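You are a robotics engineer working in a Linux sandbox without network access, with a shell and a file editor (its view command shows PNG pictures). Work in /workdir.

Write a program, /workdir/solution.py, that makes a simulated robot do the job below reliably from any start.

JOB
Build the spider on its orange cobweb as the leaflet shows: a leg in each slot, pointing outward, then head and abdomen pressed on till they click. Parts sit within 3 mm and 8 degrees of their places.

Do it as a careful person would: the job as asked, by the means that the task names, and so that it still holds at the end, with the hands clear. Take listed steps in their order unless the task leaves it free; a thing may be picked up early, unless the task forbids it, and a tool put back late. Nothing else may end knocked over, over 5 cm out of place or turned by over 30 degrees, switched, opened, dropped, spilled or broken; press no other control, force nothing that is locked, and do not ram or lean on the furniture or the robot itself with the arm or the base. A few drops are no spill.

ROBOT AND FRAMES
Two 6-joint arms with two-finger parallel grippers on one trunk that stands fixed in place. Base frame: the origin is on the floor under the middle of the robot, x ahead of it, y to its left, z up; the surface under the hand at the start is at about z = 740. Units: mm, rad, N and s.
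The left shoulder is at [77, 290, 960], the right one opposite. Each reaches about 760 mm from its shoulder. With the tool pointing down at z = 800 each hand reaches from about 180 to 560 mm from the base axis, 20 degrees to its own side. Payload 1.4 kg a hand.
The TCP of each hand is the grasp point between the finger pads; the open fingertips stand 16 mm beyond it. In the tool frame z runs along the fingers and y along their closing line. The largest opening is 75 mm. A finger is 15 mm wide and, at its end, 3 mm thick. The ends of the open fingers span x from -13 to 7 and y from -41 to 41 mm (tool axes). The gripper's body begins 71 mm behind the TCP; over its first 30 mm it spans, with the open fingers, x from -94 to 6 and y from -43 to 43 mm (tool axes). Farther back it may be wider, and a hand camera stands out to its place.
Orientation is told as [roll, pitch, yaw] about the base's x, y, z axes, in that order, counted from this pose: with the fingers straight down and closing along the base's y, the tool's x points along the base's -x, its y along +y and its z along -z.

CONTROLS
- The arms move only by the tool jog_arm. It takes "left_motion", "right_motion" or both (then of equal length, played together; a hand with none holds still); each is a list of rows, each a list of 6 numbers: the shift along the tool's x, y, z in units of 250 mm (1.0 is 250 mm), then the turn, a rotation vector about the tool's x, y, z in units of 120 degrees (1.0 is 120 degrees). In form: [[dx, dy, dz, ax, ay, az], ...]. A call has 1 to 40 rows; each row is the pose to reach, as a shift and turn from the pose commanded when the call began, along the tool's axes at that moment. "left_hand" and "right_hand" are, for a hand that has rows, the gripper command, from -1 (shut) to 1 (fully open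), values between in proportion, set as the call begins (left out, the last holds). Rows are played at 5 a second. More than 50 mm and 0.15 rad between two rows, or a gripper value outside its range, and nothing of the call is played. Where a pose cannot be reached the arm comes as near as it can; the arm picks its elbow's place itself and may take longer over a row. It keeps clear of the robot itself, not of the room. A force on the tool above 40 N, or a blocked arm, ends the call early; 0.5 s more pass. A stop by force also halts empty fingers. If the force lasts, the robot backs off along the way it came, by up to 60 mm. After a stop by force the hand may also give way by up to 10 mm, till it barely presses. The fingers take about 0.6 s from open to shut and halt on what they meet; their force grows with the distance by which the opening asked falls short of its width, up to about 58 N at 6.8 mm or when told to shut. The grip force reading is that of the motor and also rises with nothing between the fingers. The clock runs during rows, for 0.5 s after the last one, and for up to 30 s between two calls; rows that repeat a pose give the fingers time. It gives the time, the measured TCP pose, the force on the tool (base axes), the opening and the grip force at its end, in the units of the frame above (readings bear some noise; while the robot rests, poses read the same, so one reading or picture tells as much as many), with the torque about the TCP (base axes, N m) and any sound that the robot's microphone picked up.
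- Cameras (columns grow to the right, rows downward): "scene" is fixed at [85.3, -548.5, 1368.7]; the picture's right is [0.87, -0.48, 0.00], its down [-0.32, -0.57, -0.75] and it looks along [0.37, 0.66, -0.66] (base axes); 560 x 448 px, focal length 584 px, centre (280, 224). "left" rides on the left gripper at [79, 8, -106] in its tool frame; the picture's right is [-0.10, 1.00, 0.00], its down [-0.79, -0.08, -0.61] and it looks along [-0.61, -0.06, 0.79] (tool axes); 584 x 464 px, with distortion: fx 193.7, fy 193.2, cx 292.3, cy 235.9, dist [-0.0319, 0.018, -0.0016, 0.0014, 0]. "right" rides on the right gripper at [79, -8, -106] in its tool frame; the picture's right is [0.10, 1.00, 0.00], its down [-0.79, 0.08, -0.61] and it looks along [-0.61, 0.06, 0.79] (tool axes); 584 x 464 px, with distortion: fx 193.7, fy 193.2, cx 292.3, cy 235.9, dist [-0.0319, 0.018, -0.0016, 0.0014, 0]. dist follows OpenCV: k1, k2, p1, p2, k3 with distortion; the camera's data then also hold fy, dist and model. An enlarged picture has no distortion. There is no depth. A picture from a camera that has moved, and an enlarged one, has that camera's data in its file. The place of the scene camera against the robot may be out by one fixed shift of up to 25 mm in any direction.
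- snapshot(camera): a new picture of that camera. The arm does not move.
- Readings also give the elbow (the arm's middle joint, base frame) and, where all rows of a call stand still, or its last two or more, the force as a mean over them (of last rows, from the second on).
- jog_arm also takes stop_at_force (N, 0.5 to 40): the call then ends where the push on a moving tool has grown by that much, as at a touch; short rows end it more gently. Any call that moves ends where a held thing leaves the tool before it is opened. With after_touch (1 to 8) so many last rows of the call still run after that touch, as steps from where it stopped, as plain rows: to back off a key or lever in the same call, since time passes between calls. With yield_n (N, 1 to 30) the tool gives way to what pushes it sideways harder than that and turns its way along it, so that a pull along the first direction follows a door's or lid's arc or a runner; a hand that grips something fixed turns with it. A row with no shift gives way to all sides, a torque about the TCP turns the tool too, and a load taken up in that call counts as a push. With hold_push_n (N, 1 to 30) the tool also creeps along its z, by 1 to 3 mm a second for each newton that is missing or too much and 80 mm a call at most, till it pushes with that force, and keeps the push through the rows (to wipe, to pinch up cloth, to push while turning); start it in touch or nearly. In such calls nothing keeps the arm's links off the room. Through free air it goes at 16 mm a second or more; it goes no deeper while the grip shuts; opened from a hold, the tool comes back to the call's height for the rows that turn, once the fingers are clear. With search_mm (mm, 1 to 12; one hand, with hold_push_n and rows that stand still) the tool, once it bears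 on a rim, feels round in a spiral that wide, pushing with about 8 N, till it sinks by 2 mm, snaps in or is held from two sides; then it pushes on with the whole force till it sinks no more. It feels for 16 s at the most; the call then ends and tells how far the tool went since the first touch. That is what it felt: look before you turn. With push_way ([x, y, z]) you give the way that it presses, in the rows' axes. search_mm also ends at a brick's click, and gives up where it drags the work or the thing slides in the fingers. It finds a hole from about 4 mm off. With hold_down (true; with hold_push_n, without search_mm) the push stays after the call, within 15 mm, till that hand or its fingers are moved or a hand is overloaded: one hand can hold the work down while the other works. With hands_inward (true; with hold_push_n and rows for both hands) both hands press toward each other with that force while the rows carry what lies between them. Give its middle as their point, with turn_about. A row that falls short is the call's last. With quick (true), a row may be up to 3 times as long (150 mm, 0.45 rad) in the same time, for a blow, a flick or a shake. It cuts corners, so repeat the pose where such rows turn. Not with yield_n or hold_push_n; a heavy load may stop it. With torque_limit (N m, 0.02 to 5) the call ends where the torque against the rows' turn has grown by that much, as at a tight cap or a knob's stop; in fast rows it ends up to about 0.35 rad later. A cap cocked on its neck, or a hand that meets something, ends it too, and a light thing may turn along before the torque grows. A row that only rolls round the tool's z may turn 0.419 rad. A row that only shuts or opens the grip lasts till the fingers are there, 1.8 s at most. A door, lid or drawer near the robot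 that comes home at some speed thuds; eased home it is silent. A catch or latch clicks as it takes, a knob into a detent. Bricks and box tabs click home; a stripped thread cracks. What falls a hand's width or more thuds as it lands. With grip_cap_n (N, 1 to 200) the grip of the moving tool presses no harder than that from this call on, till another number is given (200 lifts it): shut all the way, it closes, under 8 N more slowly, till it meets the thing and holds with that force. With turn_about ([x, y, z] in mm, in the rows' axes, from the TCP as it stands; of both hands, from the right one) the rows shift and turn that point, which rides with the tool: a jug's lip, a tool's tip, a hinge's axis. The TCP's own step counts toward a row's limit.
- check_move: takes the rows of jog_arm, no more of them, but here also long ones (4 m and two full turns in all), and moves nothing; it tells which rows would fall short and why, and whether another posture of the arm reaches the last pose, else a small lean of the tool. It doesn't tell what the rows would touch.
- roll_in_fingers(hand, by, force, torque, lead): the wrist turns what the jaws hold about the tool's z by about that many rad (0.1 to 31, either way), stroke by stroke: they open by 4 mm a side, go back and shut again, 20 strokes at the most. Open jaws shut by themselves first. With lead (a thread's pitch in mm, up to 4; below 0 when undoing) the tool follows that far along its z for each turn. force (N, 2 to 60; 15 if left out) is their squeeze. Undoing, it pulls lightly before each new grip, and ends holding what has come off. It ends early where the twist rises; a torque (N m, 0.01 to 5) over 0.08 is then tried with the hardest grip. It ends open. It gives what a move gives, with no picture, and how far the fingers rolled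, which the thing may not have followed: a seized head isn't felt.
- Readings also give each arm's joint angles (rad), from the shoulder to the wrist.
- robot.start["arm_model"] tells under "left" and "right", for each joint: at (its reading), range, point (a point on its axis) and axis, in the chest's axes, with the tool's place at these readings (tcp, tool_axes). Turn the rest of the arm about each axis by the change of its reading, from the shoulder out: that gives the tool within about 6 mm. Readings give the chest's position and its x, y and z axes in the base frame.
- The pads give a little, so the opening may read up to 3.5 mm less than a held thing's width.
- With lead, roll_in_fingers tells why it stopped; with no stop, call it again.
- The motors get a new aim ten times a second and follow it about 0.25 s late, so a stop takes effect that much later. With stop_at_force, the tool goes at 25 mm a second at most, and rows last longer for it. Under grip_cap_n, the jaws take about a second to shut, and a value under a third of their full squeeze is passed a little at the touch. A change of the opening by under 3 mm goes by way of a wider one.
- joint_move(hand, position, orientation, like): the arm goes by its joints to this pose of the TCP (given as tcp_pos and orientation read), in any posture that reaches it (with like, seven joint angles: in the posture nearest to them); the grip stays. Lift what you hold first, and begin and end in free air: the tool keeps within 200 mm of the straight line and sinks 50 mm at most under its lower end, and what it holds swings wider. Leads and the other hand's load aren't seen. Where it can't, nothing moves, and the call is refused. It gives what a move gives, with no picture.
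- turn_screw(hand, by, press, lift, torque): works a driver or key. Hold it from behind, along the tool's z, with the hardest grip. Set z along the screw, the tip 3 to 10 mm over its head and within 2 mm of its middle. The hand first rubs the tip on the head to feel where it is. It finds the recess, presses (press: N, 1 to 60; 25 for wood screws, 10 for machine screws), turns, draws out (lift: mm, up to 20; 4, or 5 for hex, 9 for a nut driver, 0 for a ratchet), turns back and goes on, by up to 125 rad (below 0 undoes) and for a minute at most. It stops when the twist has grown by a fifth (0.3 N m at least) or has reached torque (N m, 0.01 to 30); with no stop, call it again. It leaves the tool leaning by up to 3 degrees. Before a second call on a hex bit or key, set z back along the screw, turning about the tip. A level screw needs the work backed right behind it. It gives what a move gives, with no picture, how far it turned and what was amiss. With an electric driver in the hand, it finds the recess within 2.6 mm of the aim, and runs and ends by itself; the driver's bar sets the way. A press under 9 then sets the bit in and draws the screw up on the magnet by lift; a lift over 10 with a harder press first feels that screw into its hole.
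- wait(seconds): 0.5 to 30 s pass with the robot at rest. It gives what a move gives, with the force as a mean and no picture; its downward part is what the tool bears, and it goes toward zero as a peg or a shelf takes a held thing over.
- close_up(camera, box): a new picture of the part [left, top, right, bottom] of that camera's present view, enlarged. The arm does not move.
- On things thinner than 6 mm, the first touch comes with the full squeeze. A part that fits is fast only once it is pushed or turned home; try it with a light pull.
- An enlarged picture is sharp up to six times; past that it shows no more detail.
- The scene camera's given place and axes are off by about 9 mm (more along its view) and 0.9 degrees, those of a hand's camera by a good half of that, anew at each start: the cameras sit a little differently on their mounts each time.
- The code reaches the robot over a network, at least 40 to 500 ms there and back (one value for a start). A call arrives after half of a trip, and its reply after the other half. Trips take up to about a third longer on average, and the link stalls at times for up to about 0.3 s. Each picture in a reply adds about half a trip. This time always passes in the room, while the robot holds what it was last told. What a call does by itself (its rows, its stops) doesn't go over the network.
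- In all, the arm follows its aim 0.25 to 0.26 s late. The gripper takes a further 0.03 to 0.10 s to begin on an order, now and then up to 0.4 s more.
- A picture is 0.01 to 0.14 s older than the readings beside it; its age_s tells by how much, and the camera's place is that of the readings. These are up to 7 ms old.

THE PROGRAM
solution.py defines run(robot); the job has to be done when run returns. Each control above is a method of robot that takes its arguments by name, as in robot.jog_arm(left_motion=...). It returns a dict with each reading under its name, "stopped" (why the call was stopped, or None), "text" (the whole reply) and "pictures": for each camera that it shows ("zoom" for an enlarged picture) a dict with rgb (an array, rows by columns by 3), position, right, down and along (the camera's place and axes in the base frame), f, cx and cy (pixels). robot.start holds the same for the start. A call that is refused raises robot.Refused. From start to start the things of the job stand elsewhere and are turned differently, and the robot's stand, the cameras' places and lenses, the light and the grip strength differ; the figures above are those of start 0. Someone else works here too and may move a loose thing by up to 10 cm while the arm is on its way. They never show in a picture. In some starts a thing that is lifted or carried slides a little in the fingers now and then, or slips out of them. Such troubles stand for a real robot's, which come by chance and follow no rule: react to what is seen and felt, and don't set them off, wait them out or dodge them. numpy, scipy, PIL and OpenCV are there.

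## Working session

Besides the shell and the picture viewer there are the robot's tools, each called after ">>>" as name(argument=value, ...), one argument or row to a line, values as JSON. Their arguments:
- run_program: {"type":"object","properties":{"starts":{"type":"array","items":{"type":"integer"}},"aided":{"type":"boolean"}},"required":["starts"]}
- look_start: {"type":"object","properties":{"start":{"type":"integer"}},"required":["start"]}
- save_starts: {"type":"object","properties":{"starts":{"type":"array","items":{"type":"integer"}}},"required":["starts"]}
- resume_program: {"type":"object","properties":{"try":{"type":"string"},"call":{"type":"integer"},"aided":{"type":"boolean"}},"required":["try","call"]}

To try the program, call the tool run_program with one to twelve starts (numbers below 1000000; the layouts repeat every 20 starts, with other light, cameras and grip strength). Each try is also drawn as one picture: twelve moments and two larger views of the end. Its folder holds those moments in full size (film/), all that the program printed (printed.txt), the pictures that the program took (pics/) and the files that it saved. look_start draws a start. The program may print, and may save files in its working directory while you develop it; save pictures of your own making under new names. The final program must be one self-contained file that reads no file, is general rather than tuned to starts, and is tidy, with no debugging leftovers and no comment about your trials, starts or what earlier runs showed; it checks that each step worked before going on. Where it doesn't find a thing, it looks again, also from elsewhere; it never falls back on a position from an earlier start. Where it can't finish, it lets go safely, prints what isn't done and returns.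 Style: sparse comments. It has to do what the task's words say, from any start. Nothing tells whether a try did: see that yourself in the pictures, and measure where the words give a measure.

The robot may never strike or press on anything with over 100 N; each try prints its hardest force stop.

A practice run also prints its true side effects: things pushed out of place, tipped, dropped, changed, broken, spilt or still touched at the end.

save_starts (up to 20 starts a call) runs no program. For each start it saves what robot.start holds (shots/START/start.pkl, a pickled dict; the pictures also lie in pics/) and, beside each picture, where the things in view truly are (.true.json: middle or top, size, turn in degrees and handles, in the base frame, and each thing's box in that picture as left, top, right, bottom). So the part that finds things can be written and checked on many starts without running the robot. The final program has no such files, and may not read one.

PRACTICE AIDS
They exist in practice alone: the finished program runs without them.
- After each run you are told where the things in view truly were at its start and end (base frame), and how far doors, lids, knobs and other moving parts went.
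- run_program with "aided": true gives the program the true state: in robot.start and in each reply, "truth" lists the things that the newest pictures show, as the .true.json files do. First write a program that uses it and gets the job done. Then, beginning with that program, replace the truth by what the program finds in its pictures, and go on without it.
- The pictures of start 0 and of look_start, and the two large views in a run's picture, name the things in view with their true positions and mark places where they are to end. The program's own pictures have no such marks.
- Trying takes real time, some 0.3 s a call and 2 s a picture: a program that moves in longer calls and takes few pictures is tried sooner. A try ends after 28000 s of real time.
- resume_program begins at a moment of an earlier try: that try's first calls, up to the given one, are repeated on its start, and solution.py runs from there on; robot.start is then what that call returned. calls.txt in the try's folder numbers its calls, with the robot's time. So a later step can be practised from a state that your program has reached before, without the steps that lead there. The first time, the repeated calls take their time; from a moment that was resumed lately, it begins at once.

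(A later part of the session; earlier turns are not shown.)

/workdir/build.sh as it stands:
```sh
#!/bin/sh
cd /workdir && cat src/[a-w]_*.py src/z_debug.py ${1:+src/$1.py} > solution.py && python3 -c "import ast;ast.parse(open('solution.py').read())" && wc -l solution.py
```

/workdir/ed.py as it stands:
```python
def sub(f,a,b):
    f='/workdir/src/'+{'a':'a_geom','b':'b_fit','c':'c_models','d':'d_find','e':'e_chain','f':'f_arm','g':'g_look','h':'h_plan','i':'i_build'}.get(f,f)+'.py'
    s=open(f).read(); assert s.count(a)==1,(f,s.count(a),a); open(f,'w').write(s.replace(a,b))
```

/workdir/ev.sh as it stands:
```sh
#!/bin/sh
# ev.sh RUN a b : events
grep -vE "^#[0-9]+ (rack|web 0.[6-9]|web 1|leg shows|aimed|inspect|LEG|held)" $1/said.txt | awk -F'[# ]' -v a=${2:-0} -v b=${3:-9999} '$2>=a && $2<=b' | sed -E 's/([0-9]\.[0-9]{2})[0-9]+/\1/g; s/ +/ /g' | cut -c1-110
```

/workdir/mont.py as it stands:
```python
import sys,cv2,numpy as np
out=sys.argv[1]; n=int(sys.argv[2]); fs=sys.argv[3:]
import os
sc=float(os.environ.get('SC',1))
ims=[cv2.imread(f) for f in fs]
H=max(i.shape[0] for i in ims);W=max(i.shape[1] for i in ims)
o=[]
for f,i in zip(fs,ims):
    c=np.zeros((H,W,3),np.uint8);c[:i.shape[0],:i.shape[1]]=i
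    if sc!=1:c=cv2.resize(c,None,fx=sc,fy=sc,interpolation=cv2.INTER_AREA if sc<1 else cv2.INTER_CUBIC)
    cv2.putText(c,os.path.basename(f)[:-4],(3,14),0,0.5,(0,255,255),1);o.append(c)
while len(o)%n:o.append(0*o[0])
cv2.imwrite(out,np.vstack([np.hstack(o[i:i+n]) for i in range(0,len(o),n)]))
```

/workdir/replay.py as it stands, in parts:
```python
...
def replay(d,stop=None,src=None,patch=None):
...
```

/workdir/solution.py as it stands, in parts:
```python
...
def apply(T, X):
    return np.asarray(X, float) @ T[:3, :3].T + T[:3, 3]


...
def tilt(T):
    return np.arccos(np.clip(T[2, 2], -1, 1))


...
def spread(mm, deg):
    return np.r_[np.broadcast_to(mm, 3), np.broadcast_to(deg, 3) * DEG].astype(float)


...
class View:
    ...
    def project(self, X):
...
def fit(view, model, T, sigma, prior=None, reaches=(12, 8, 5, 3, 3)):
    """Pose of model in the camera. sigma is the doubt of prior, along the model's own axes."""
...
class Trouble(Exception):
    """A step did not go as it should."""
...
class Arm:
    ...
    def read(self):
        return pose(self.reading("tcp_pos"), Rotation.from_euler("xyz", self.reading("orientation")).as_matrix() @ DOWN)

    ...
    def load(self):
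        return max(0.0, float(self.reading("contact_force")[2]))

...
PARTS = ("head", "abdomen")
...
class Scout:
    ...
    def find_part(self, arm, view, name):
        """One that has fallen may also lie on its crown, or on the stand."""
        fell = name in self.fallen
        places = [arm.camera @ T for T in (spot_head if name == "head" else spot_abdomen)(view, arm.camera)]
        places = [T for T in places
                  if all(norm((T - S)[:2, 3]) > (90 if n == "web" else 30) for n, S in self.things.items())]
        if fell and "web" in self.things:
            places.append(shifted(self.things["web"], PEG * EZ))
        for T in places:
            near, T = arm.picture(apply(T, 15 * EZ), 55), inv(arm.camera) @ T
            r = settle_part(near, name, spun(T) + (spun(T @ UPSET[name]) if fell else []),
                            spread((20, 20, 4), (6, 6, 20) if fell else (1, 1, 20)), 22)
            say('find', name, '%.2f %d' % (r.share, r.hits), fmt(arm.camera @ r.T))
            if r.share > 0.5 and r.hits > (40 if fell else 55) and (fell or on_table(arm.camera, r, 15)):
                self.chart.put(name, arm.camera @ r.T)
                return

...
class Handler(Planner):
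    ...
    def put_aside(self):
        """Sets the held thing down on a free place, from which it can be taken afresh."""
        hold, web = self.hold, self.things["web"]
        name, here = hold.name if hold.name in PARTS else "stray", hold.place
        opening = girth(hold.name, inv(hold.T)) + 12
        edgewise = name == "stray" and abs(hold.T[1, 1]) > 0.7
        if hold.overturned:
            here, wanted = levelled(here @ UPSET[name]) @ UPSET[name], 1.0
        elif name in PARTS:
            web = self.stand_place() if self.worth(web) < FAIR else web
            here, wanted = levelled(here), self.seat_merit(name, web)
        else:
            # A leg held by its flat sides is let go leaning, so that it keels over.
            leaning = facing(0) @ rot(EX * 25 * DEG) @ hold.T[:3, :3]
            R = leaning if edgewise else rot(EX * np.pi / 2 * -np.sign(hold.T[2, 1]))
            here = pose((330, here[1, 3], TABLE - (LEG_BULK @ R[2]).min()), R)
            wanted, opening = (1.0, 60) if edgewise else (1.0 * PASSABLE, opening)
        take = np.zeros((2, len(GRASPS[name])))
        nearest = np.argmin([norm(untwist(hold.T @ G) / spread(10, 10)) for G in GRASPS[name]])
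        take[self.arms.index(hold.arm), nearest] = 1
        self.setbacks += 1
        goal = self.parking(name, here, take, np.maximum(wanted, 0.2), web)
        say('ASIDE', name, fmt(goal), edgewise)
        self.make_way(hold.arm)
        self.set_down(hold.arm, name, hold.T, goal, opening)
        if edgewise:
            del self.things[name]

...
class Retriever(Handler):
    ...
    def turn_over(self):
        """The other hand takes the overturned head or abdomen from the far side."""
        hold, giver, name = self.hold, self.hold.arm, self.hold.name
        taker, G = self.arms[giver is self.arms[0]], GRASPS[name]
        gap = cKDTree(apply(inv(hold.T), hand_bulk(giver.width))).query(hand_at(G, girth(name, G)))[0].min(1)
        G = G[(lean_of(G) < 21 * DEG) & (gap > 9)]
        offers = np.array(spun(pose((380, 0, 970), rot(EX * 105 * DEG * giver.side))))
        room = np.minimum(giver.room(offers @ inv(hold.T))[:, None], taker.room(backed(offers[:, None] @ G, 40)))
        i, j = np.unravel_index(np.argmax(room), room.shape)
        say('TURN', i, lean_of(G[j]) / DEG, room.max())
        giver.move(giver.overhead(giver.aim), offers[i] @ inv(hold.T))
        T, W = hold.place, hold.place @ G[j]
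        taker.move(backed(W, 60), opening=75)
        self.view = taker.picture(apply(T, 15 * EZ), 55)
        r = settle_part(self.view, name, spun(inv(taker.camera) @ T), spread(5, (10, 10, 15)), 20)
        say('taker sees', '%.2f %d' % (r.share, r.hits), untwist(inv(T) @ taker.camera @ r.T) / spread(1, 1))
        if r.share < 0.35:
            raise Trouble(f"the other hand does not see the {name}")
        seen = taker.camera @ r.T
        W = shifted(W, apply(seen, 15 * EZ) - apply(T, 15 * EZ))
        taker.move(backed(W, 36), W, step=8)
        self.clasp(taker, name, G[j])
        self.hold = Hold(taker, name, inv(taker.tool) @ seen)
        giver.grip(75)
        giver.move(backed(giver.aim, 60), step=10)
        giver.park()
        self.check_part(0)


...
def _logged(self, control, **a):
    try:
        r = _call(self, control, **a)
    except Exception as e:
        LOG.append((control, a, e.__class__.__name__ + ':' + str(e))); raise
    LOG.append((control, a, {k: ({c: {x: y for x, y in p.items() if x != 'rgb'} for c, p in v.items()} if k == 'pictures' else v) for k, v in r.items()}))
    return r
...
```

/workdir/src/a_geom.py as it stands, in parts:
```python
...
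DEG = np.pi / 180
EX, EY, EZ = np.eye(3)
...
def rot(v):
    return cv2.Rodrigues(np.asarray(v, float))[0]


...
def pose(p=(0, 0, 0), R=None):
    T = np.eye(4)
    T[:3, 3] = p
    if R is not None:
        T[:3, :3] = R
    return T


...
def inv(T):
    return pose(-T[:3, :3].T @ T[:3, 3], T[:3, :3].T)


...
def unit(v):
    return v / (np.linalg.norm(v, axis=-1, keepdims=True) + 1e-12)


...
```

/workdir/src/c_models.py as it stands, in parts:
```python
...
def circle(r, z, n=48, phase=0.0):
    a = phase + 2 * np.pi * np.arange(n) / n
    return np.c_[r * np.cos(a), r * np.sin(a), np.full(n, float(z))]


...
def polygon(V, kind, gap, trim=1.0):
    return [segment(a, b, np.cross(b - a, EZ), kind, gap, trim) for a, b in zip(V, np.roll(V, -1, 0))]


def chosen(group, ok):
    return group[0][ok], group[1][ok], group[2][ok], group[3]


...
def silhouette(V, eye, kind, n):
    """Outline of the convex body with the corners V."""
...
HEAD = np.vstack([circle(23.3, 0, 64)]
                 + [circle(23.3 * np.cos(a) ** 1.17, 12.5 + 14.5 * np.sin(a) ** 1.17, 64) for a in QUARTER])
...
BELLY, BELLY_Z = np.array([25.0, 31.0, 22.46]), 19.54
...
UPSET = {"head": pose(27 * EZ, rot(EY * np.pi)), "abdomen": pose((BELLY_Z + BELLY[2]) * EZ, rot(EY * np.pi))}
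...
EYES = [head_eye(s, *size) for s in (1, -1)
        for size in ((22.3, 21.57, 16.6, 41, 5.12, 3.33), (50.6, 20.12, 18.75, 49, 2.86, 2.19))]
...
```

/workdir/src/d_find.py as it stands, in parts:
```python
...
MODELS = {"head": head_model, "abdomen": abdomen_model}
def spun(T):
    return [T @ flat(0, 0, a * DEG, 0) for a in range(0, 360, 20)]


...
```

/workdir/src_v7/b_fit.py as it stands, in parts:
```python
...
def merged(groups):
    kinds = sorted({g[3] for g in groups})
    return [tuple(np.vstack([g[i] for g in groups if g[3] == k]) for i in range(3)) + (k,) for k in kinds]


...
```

>>> run_program(
  starts=[1,6],
)

```text
start 1: the program ran to its end; ended at 394 s after 138 calls; force stops 0; side effects: none; picture: runs/039_start1/film.png
truly, at the start (base frame, mm): cobweb stand middle [449.0, -23.0, 760.0], turned -85.0 degrees; spider leg middle [388.0, 154.0, 772.0], turned 90.0 degrees; spider leg middle [430.0, 154.0, 772.0], turned 90.0 degrees; spider leg middle [472.0, 154.0, 772.0], turned 90.0 degrees; spider leg middle [514.0, 154.0, 772.0], turned 90.0 degrees; spider leg middle [388.0, -190.0, 772.0], turned -90.0 degrees; spider leg middle [430.0, -190.0, 772.0], turned -90.0 degrees; spider leg middle [472.0, -190.0, 772.0], turned -90.0 degrees; spider leg middle [514.0, -190.0, 772.0], turned -90.0 degrees; spider head middle [603.0, 5.0, 753.0], turned 117.0 degrees; spider abdomen middle [282.0, -8.0, 761.0], turned 138.0 degrees; ribcage middle [321.0, -358.0, 765.0], turned -98.0 degrees; backbone middle [401.0, -338.0, 758.0], turned -70.0 degrees; leg bone middle [514.0, -331.0, 767.0], turned 180.0 degrees; grinning skull middle [402.0, -428.0, 773.0], turned -105.0 degrees; leg bone middle [514.0,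 -369.0, 767.0], turned 180.0 degrees
truly, at the end (base frame, mm): cobweb stand middle [438.0, -11.0, 760.0], turned -85.0 degrees; spider leg middle [388.0, 154.0, 772.0], turned 90.0 degrees; spider leg middle [430.0, 154.0, 772.0], turned 90.0 degrees; spider leg middle [472.0, 154.0, 772.0], turned 90.0 degrees; spider leg middle [514.0, 154.0, 772.0], turned 90.0 degrees; spider leg middle [393.0, 20.0, 776.0], turned 145.0 degrees; spider leg middle [430.0, -190.0, 772.0], turned -90.0 degrees; spider leg middle [472.0, -190.0, 772.0], turned -90.0 degrees; spider leg middle [514.0, -190.0, 772.0], turned -90.0 degrees; spider head middle [603.0, 5.0, 753.0], turned 117.0 degrees; spider abdomen middle [285.0, 71.0, 765.0], turned 76.0 degrees; ribcage middle [321.0, -358.0, 765.0], turned -98.0 degrees; pelvis middle [316.0, -458.0, 753.0], turned -80.0 degrees; grinning skull middle [402.0, -428.0, 773.0], turned -105.0 degrees; backbone middle [401.0, -338.0, 758.0], turned -70.0 degrees; leg bone middle [514.0, -369.0, 767.0], turned 180.0 degrees
Setback: the head stands otherwise than charted
head 0 (610.1 -11.6 0.0 y84.8 t0.0)
Setback: the other hand does not see the abdomen
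Setback: the other hand does not see the abdomen
abdomen 4 (297.5 81.6 0.0 y76.4 t0.0)
calls 138 pics 41 cpu 50

start 6: the program ran to its end; ended at 456 s after 155 calls; force stops 0; side effects: none; picture: runs/039_start6/film.png
truly, at the start (base frame, mm): cobweb stand middle [502.0, -20.0, 760.0], turned -87.0 degrees; spider leg middle [438.0, 154.0, 772.0], turned 90.0 degrees; spider leg middle [480.0, 154.0, 772.0], turned 90.0 degrees; spider leg middle [522.0, 154.0, 772.0], turned 90.0 degrees; spider leg middle [564.0, 154.0, 772.0], turned 90.0 degrees; spider leg middle [438.0, -190.0, 772.0], turned -90.0 degrees; spider leg middle [480.0, -190.0, 772.0], turned -90.0 degrees; spider leg middle [522.0, -190.0, 772.0], turned -90.0 degrees; spider leg middle [564.0, -190.0, 772.0], turned -90.0 degrees; spider head middle [336.0, -21.0, 753.0], turned -61.0 degrees; spider abdomen middle [357.0, 156.0, 761.0], turned -131.0 degrees; pelvis middle [366.0, -458.0, 753.0], turned -80.0 degrees; ribcage middle [371.0, -358.0, 765.0], turned -98.0 degrees; grinning skull middle [452.0, -428.0, 773.0], turned -105.0 degrees; backbone middle [451.0, -338.0, 758.0], turned -70.0 degrees; graveyard plinth middle [501.0, -593.0, 771.0], turned -90.0 degrees
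truly, at the end (base frame, mm): cobweb stand middle [431.0, -11.0, 760.0], turned -86.0 degrees; spider leg middle [438.0, 154.0, 772.0], turned 90.0 degrees; spider leg middle [480.0, 154.0, 772.0], turned 90.0 degrees; spider leg middle [522.0, 154.0, 772.0], turned 90.0 degrees; spider leg middle [564.0, 154.0, 772.0], turned 90.0 degrees; spider leg middle [438.0, -190.0, 772.0], turned -90.0 degrees; spider leg middle [480.0, -190.0, 772.0], turned -90.0 degrees; spider leg middle [522.0, -190.0, 772.0], turned -90.0 degrees; spider leg middle [564.0, -190.0, 772.0], turned -90.0 degrees; spider head middle [350.0, -161.0, 754.0], turned 115.0 degrees; spider abdomen middle [347.0, 140.0, 761.0], turned -16.0 degrees; ribcage middle [371.0, -358.0, 765.0], turned -98.0 degrees; pelvis middle [366.0, -458.0, 753.0], turned -80.0 degrees; grinning skull middle [452.0, -428.0, 773.0], turned -105.0 degrees; backbone middle [451.0, -338.0, 758.0], turned -70.0 degrees; leg bone middle [564.0, -369.0, 767.0], turned 180.0 degrees
head 1 (357.4 -166.7 0.0 y113.2 t0.0)
abdomen 1 (358.9 132.9 0.0 y-17.1 t0.0)
calls 155 pics 45 cpu 53
```

```bash
cd /workdir && for s in 1 6; do echo == $s; ./ev.sh runs/039_start$s 25; done
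```

```text
== 1
#25 find abdomen 0.90 133 (285.6 -14.7 -2.9 y137.1 t0.8)
#25 web(450.2 -36.6 0.0 y-87.2 t0.0) rack0(457.4 108.4 0.0 y87.8 t0.0) rack1(447.5 -174.6 0.0 y-92.1 t0.0) hea
#25 CARRY web left (450.2 -36.6 0.0 y-87.2 t0.0) (440.2 -26.6 0.0 y-87.2 t0.0) 0
#33 set down (439.5 -25.8 -0.8 y-87.0 t0.3) 5.4 32.8
#40 head 0.81 88 [-0.99 0.29 -0.87 -0.16 0.74 27.6 ]
#40 TROUBLE the head stands otherwise than charted 
#41 INJECTED head
#44 find head 0.85 93 (610.1 -11.6 -2.1 y84.8 t0.6)
#52 INTO web 0
#55 in hand 0.72 56 [ 0.27 -0.15 0.12 0.03 -0.01 0.02] 6.8
#61 DOWN [ 0.54 -0.29 -0.08 0.01 0.23 0.1 ] [1.2 2.7 7. ] False
#69 abdomen 0.71 127 [-2.9 2.86 -2.02 0.16 0.4 -0.51]
#73 in hand 0.77 123 [ 0.09 2.97 0.71 0.66 -0.27 -0.16] 48.3
#73 TURN 4 165.0 0.29
#76 taker sees 0.15 14 [ 1.93 2.29 3.61 -1.1 5.94 8.08]
#82 in hand 0.80 60 [-2.95 0.01 -4.29 -0.59 -5.05 -9.66] 60.4
#82 ASIDE abdomen (297.5 97.2 42.0 y0.0 t180.0) False
#85 set down (297.3 98.2 41.8 y-78.6 t179.8) 5.7 60.4
#88 INJECTED abdomen
#92 find abdomen 0.98 82 (297.1 107.2 39.3 y172.6 t170.3)
#92 FALLEN abdomen left (297.1 107.2 39.3 y172.6 t170.3) 0.97 165
#95 abdomen 0.87 68 [ 0.43 -2.65 2.48 -3.45 -1.34 -1.42]
#99 in hand 0.81 60 [-0.32 -2.58 -1. -3.52 -0.13 6.87] 47.5
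#99 TURN 15 19.99 0.36
#102 taker sees 0.30 53 [ 4.68 -0.23 4.94 6.49 -17.97 -12.35]
#102 TROUBLE the other hand does not see the abdomen 
#103 TURN 15 19.99 0.36
#106 taker sees 0.26 46 [ 1.64 -1.97 -1.39 4.71 -11.58 -3.13]
#106 TROUBLE the other hand does not see the abdomen 
#107 ASIDE abdomen (297.4 -127.8 42.0 y180.0 t180.0) False
#110 set down (296.4 -128.3 42.4 y42.3 t179.7) 4.7 47.5
#113 FALLEN abdomen right (296.4 -128.3 42.4 y42.3 t179.7) 1.00 180
#117 abdomen 0.97 85 [ 2. 0.27 4.42 7.23 -1.19 -5.78]
#121 in hand 0.97 73 [-0.48 -0.61 -1.44 -1.14 -0.21 1.41] 47.7
#121 TURN 12 19.99 0.38
#124 taker sees 0.68 123 [ 4.1 3.93 -0.18 2.13 -24.03 -5.25]
#130 in hand 0.81 131 [ 1.05 -0.41 -0.85 0.63 0.13 -0.46] 59.8
#130 ASIDE abdomen (297.5 82.2 0.0 y76.1 t0.0) False
#134 set down (297.5 81.6 0.6 y76.4 t0.6) 8.1 59.8
== 6
#25 find abdomen 0.89 140 (372.6 151.3 -3.2 y-131.9 t0.1)
#25 web(511.5 -28.8 0.0 y-87.8 t0.0) rack0(514.2 113.5 0.0 y88.6 t0.0) rack1(508.5 -169.4 0.0 y-91.4 t0.0) hea
#25 CARRY head right (347.1 -25.2 0.0 y-62.7 t0.0) (356.3 -181.9 0.0 y-62.7 t0.0) 0
#29 head 0.79 134 [-0.32 -1.34 -0.82 0.37 0.04 -0.11]
#33 in hand 0.77 103 [ 2.35 0.01 -0.76 0.35 -0.55 -0.27] 45.4
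#37 set down (355.6 -180.7 -2.5 y-62.5 t0.4) 7.5 45.4
#41 head 0.78 132 [-1.12 -0.53 -1.12 0.17 -0.08 0.12]
#41 CARRY web right (511.5 -28.8 0.0 y-87.8 t0.0) (441.5 -18.8 0.0 y-87.8 t0.0) 16
#49 set down (440.6 -18.7 -0.7 y-87.5 t0.2) 5.4 32.8
#56 head 0.77 130 [ 1.1 -1.48 -1.34 0.06 -0.01 -0.17]
#60 in hand 0.78 104 [-1.33 0.17 0.53 0.32 0.23 0.26] 45.6
#60 TURN 1 165.0 0.34
#63 taker sees 0.83 75 [ 0.38 -1.02 -1.08 -0.71 -0.74 -1.27]
#69 in hand 0.75 51 [-0.19 1.09 0.51 1.14 -0.44 1.66] 45.5
#69 ASIDE head (341.3 -166.9 27.0 y0.0 t180.0) False
#72 set down (341.9 -165.7 26.6 y-76.3 t179.3) 5.2 45.5
#75 INJECTED head
#78 find head 0.06 5 (653.9 -309.4 26.8 y94.8 t179.8)
#79 find head 0.00 0 (279.0 -258.0 27.0 y74.1 t180.0)
#80 find head 0.37 33 (421.6 9.4 72.4 y29.5 t156.0)
#84 find head 0.93 83 (338.7 -164.3 22.8 y-138.9 t165.5)
#84 FALLEN head right (338.7 -164.3 22.8 y-138.9 t165.5) 0.99 165
#87 head 0.81 73 [-0.62 0.35 -0.17 1.4 -1.24 -6.26]
#91 in hand 0.88 60 [ 0.16 1.01 -0.78 -1.18 -1.91 0.2 ] 45.6
#91 TURN 12 19.99 0.41
#94 taker sees 0.50 84 [ 0.07 0.17 2.59 2.3 0.86 -68.43]
#100 in hand 0.55 74 [ 0.53 0.23 -1.8 1.28 -0.23 0.05] 45.4
#100 ASIDE head (356.4 -167.0 0.0 y113.1 t0.0) False
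#103 set down (357.4 -166.7 3.9 y113.2 t0.9) 4.8 45.4
#109 abdomen 0.75 134 [ 2.16 -1.16 -3.33 0.03 -0.28 -0.39]
#113 in hand 0.83 112 [ 0.13 -0.28 1.29 -0.26 -0.05 0.18] 48.1
#113 TURN 13 165.0 0.32
#116 taker sees 0.21 20 [ -0.43 -0.2 13.53 -3.52 -10. 8.35]
#122 in hand 0.61 46 [ 1.8 -1.04 -10.51 0.54 -0.07 -1.94] 59.7
#122 ASIDE abdomen (356.4 133.0 42.0 y180.0 t180.0) False
#125 set down (355.6 132.2 38.7 y-128.9 t179.9) 6.0 59.7
#128 INJECTED abdomen
#132 find abdomen 1.00 64 (369.1 138.4 36.1 y13.2 t166.5)
#132 FALLEN abdomen left (369.1 138.4 36.1 y13.2 t166.5) 0.93 180
#135 abdomen 1.00 90 [ 4.48 2.35 -0.65 3.29 0.67 4.12]
#139 in hand 1.00 76 [ 0.08 -1.67 -0.72 0.33 0.06 -0.13] 48.4
#139 TURN 15 19.99 0.40
#142 taker sees 0.50 89 [-0.87 1.77 0.38 0.89 8.49 -0.23]
#148 in hand 0.88 140 [-0.46 -0.13 0.07 1.02 -1.18 0.52] 60.1
#148 ASIDE abdomen (356.3 133.1 0.0 y-17.3 t0.0) False
#151 set down (358.9 132.9 0.8 y-17.1 t1.0) 6.6 60.1
```

```bash
cd /workdir && python3 mont.py m1.png 4 $(python3 replay.py pic runs/039_start1 92 95 102 106 117 121 124 130) $(python3 replay.py pic runs/039_start6 87 94 100 142) && python3 - <<'E'
import cv2,glob,numpy as np
fs=sorted(glob.glob('runs/039_start1/film/*'));print(fs)
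E
```

```text
['runs/039_start1/film/00_0s.png', 'runs/039_start1/film/01_24s.png', 'runs/039_start1/film/02_49s.png', 'runs/039_start1/film/03_75s.png', 'runs/039_start1/film/04_97s.png', 'runs/039_start1/film/05_122s.png', 'runs/039_start1/film/06_150s.png', 'runs/039_start1/film/07_187s.png', 'runs/039_start1/film/08_236s.png', 'runs/039_start1/film/09_294s.png', 'runs/039_start1/film/10_347s.png', 'runs/039_start1/film/11_394s.png']
```

View /workdir/m1.png

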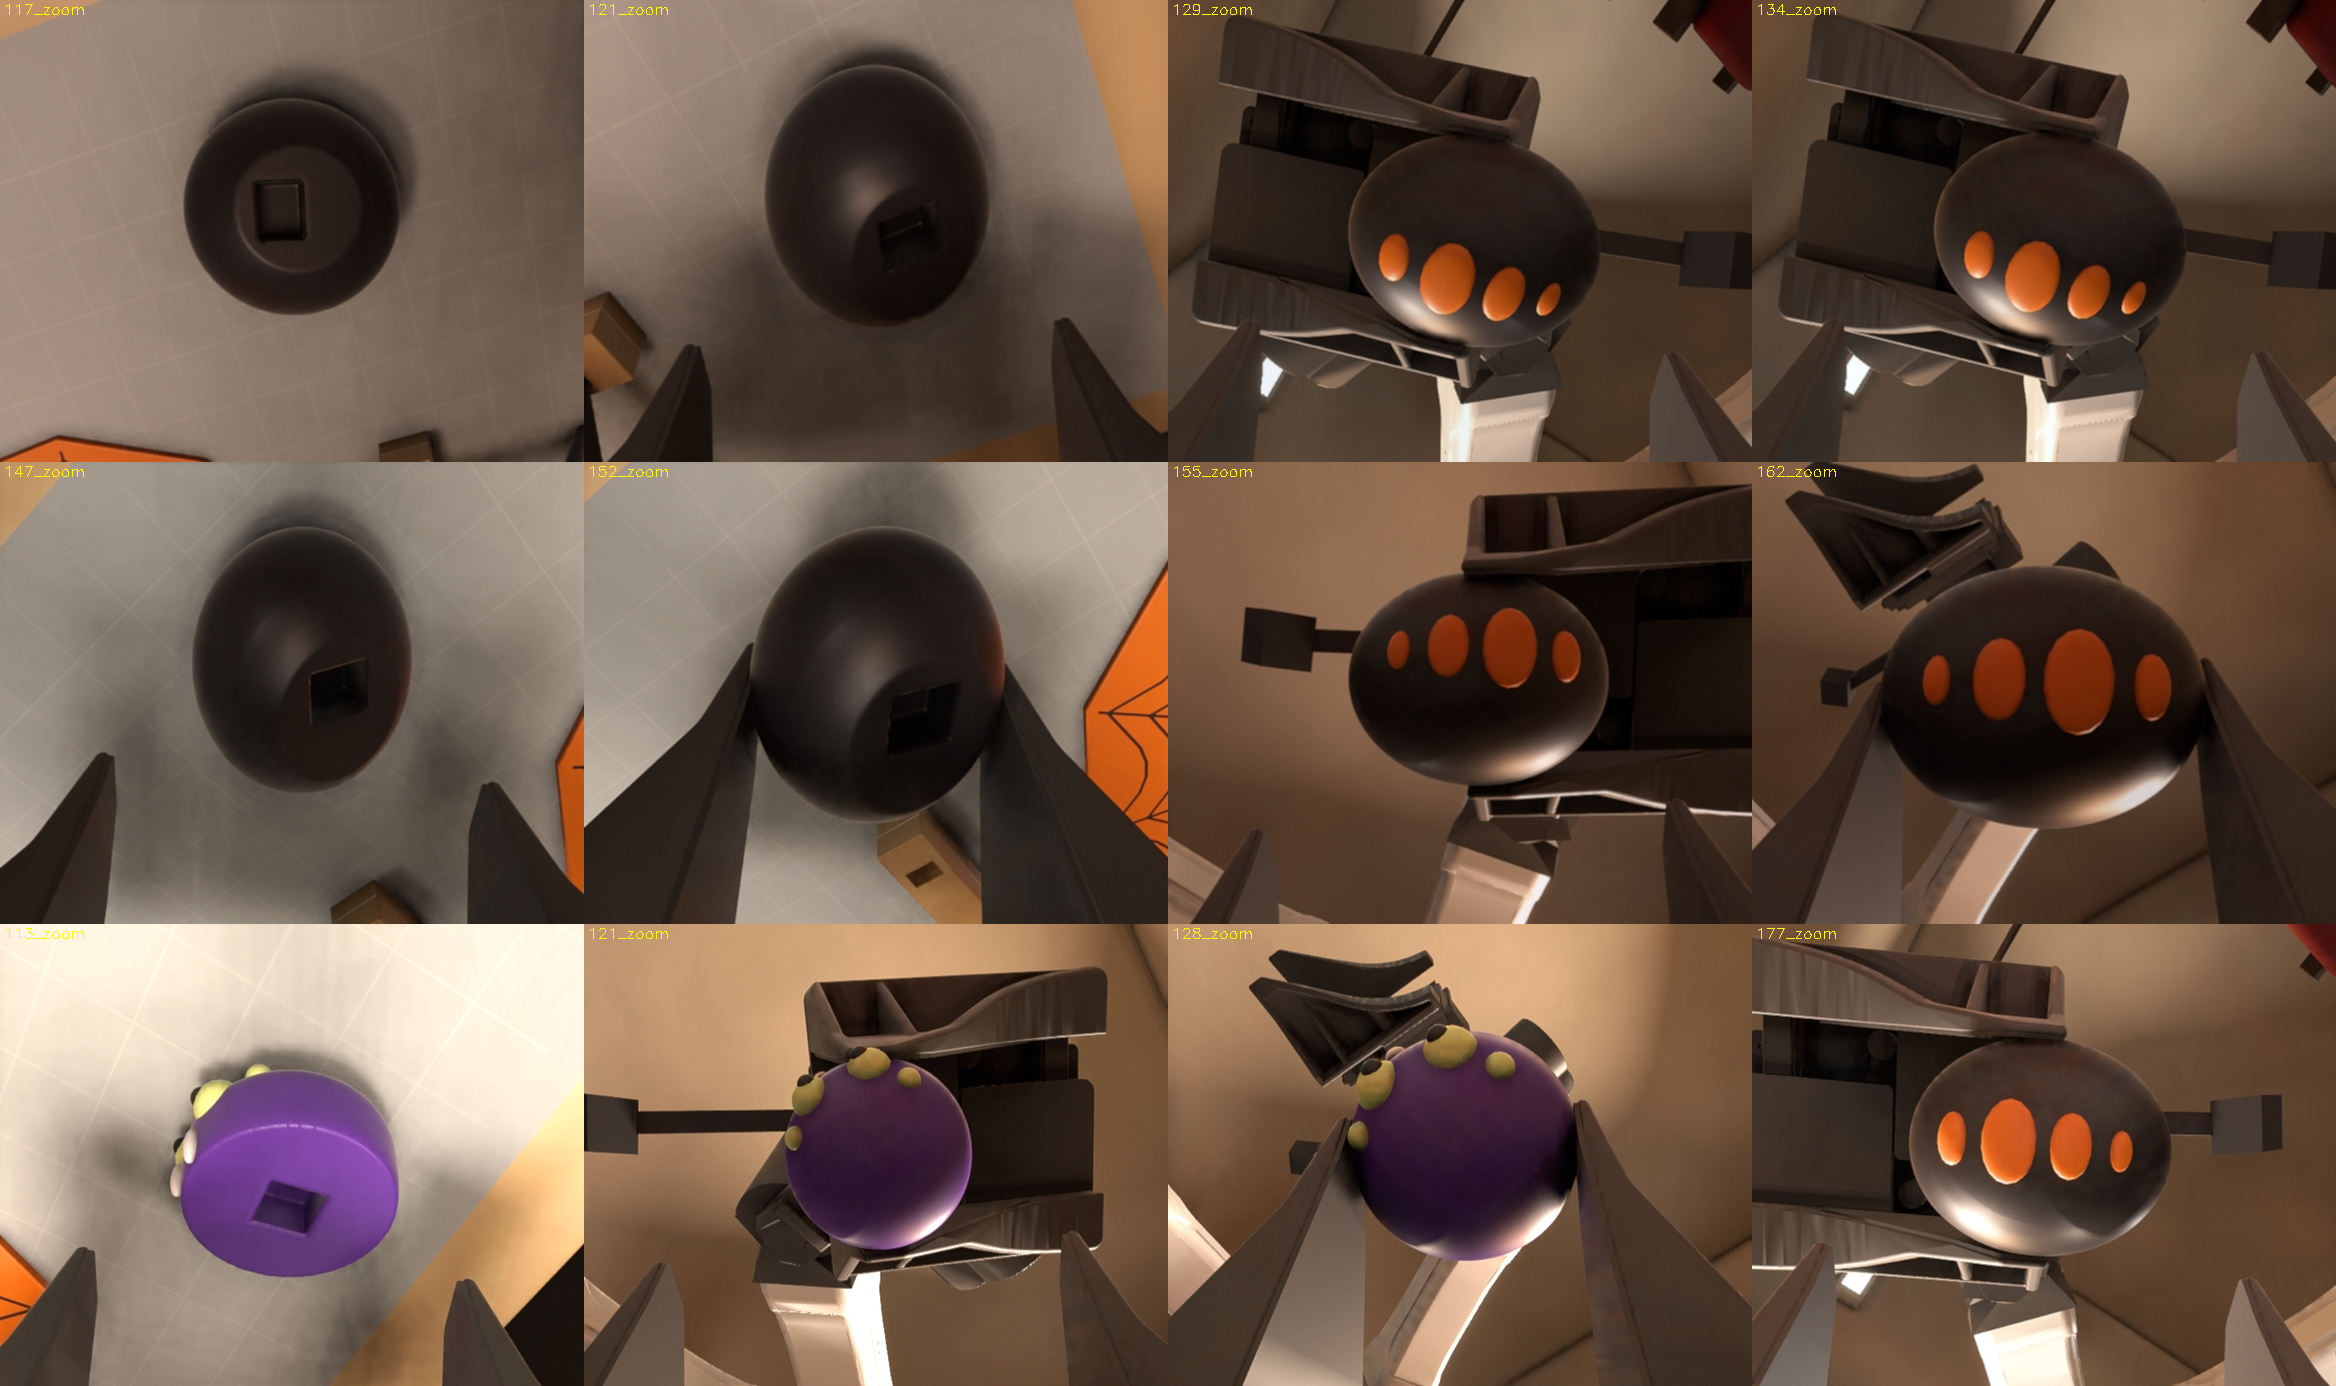

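View /workdir/runs/039_start1/film.png

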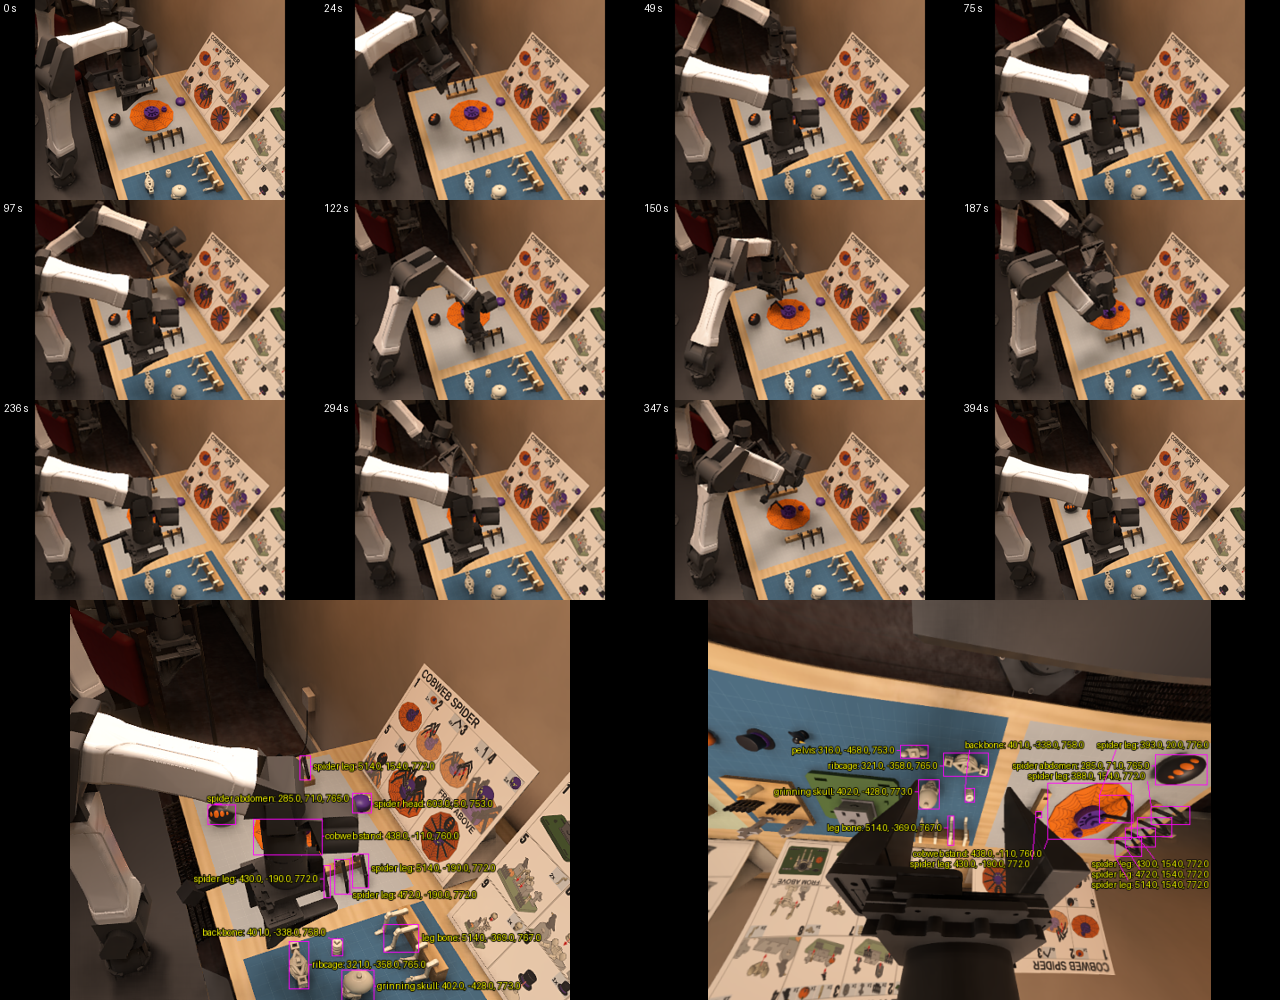

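```bash
cd /workdir && python3 - <<'E'
from ed import sub
sub('c','''def head_model(eye, kind="dusky"):
    eyes = [silhouette(V, eye, "lime", 20) for V, n in EYES if n @ unit(eye - V[0]) > 0.15]
    return merged([silhouette(HEAD, eye, kind, 90)] + eyes)
''','''def socket(eye, y):
    return polygon(circle(SOCK, 0, 4, 45 * DEG) + y * EY, "any", 1.2) if unit(eye)[2] < -0.35 else []


def head_model(eye, kind="dusky"):
    eyes = [silhouette(V, eye, "lime", 20) for V, n in EYES if n @ unit(eye - V[0]) > 0.15]
    return merged([silhouette(HEAD, eye, kind, 90)] + eyes + socket(eye, 0))
''')
sub('c','''100)] + spots)''','''100)] + spots + socket(eye, -6))''')
sub('c','''QUARTER = np''','''SOCK = 8.5
QUARTER = np''')
sub('d','''def settle_part(view''','''def tumbled(T, name):
    """T with every heading, and rolled any way about the part's y."""
    middle = pose(UPSET[name][:3, 3] / 2)
    return [S @ middle @ pose(R=rot(EY * a * DEG)) @ inv(middle) for S in spun(T) for a in range(0, 360, 36)]


def settle_part(view''')
sub('d','''        return [chosen(g, ((g[0][:, 2] - BELLY_Z) * np.sign(eye[2]) > -4.5) | (g[3] != "black"))
                for g in MODELS[name](eye)]
''','''        return [chosen(g, ((g[0] - BELLY_Z * EZ) @ up > -4.5) | (g[3] != "black")) for g in MODELS[name](eye)]
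''')
E
sed -n '/^def spun/,/^# ----/p' src/d_find.py
```

```text
def spun(T):
    return [T @ flat(0, 0, a * DEG, 0) for a in range(0, 360, 20)]


def tumbled(T, name):
    """T with every heading, and rolled any way about the part's y."""
    middle = pose(UPSET[name][:3, 3] / 2)
    return [S @ middle @ pose(R=rot(EY * a * DEG)) @ inv(middle) for S in spun(T) for a in range(0, 360, 36)]


def settle_part(view, name, guesses, sigma, mm):
    """The best fit of head or abdomen from any of the guesses."""
    def model(eye):
        # The black abdomen's lower rim merges with its shadow.
        return [chosen(g, ((g[0] - BELLY_Z * EZ) @ up > -4.5) | (g[3] != "black")) for g in MODELS[name](eye)]

    reach, reaches = pixels(view, guesses[0], (mm,), 90)[0], pixels(view, guesses[0], (4, 3, 2, 1, 0, 0))
    fits = [fit(view, model, sweep(view, model, S, reach, 1)[0], sigma, S, reaches) for S in guesses]
    return max(fits, key=lambda r: r.hits - 0.4 * r.count)


# ---------------------------------------------------------------- finding a fallen leg in several pictures
```

```bash
cd /workdir && python3 - <<'E'
from ed import sub
sub('d','''((g[0] - BELLY_Z * EZ) @ up > -4.5) | (g[3] != "black"))''','''(g[0][:, 2] > 15) | (g[3] != "black" or eye[2] < 0))''')
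sub('g','''            r = settle_part(near, name, spun(T) + (spun(T @ UPSET[name]) if fell else []),
                            spread((20, 20, 4), (6, 6, 20) if fell else (1, 1, 20)), 22)
''','''            guesses, tip = (tumbled(T, name), 10) if fell else (spun(T), 1)
            r = settle_part(near, name, guesses, spread((20, 20, 4), (tip, tip, 20)), 22)
''')
sub('i','''spun(inv(taker.camera) @ T), spread(5, (10, 10, 15)), 20)''','''tumbled(inv(taker.camera) @ T, name), spread(5, 12), 20)''')
sub('i','''if r.share < 0.35:
            raise Trouble(f"the other hand''','''if r.hits < 50 or tilt(inv(T) @ taker.camera @ r.T) > 45 * DEG:
            raise Trouble(f"the other hand''')
sub('i','''        if edgewise:
            del self.things[name]''','''        if edgewise or (name in PARTS and name in self.fallen):
            del self.things[name]''')
E
./build.sh x4; cat > k15.py <<'E'
import pickle,numpy as np,replay,json,cv2,sys,time
G_={'__name__':'s'};exec(open('solution.py').read(),G_);globals().update({k:v for k,v in G_.items() if not k.startswith('__')})
import os
if not os.path.exists('fall.pkl'):
  D=[]
  for run in ('039_start1','039_start6'):
    def patch(G):
        sp=G['settle_part']
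        def f(view,n,g,sigma,mm):
            r=sp(view,n,g,sigma,mm)
            if any('INJECTED '+n in s for s in G['SAID']) and r.share>0.25:
                v=dict(view.__dict__);D.append((run,len(G['LOG']),n,v,g[0],r.T,r.share,len(g)))
            return r
        G['settle_part']=f
    replay.replay('runs/'+run,patch=patch)
  pickle.dump(D,open('fall.pkl','wb'))
D=pickle.load(open('fall.pkl','rb'));ims=[]
for run,k,n,v,T,T0,sh,ng in D:
    view=View.__new__(View);view.__dict__.update(v)
    t=time.time();r=settle_part(view,n,tumbled(T,n),spread((20,20,4),(10,10,20)),22);t=time.time()-t
    hs=[]
    for s in (7.5,8,8.5,9,9.5):
        G_['SOCK']=s;hs.append(round(fit(view,MODELS[n],r.T,spread(3,3),reaches=(4,3,3)).hits))
    G_['SOCK']=8.5
    print(run,k,n,ng,'%.2f -> %.2f %d tilt %.0f (was %.0f) %.0fs'%(sh,r.share,r.hits,tilt(inv(T)@r.T)/DEG,tilt(inv(T)@T0)/DEG,t),hs)
    im=np.clip(view.rgb*1.6,0,255).astype(np.uint8)[...,::-1].copy()
    for g in MODELS[n](inv(r.T)[:3,3]):
        for p in view.project(apply(r.T,g[0])): cv2.circle(im,tuple(int(x) for x in p),1,(0,255,0),-1)
    cv2.putText(im,str(k),(5,20),0,0.7,(0,255,255),2);ims.append(cv2.resize(im,(390,310)))
ims+=[ims[0]*0]*(-len(ims)%4)
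cv2.imwrite('m1.png',np.vstack([np.hstack(ims[i:i+4]) for i in range(0,len(ims),4)]))
E
timeout 570 python3 k15.py 2>&1 | grep -v "^Setback\|^let fall\|^calls"
```

```text
2221 solution.py
head 0 (610.1 -11.6 0.0 y84.8 t0.0)
abdomen 4 (297.5 81.6 0.0 y76.4 t0.0)
head 1 (357.4 -166.7 0.0 y113.2 t0.0)
abdomen 1 (358.9 132.9 0.0 y-17.1 t0.0)
039_start1 44 head 36 0.85 -> 0.85 93 tilt 1 (was 1) 17s [94, 94, 94, 94, 94]
039_start1 92 abdomen 36 0.98 -> 0.98 97 tilt 78 (was 170) 24s [98, 98, 98, 98, 98]
039_start1 95 abdomen 1 0.87 -> 0.92 91 tilt 66 (was 4) 21s [90, 90, 90, 90, 90]
039_start1 102 abdomen 18 0.30 -> 0.58 94 tilt 22 (was 19) 22s [95, 95, 95, 95, 95]
039_start1 106 abdomen 18 0.26 -> 0.43 23 tilt 75 (was 13) 16s [15, 15, 15, 15, 15]
039_start1 117 abdomen 1 0.97 -> 0.97 97 tilt 66 (was 7) 19s [97, 97, 97, 97, 97]
039_start1 124 abdomen 18 0.68 -> 0.68 123 tilt 24 (was 24) 18s [123, 123, 123, 123, 123]
039_start6 80 head 36 0.37 -> 0.39 35 tilt 137 (was 156) 22s [38, 38, 38, 38, 38]
039_start6 84 head 36 0.93 -> 0.77 99 tilt 164 (was 166) 19s [107, 97, 97, 121, 99]
039_start6 87 head 1 0.81 -> 0.69 90 tilt 2 (was 2) 24s [86, 89, 90, 105, 97]
039_start6 94 head 18 0.50 -> 0.50 84 tilt 2 (was 2) 21s [84, 84, 84, 84, 84]
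039_start6 132 abdomen 36 1.00 -> 0.97 96 tilt 83 (was 166) 17s [97, 97, 97, 97, 97]
039_start6 135 abdomen 1 1.00 -> 0.87 121 tilt 8 (was 3) 19s [118, 118, 121, 129, 125]
039_start6 142 abdomen 18 0.50 -> 0.50 90 tilt 9 (was 9) 18s [87, 87, 87, 87, 87]
```

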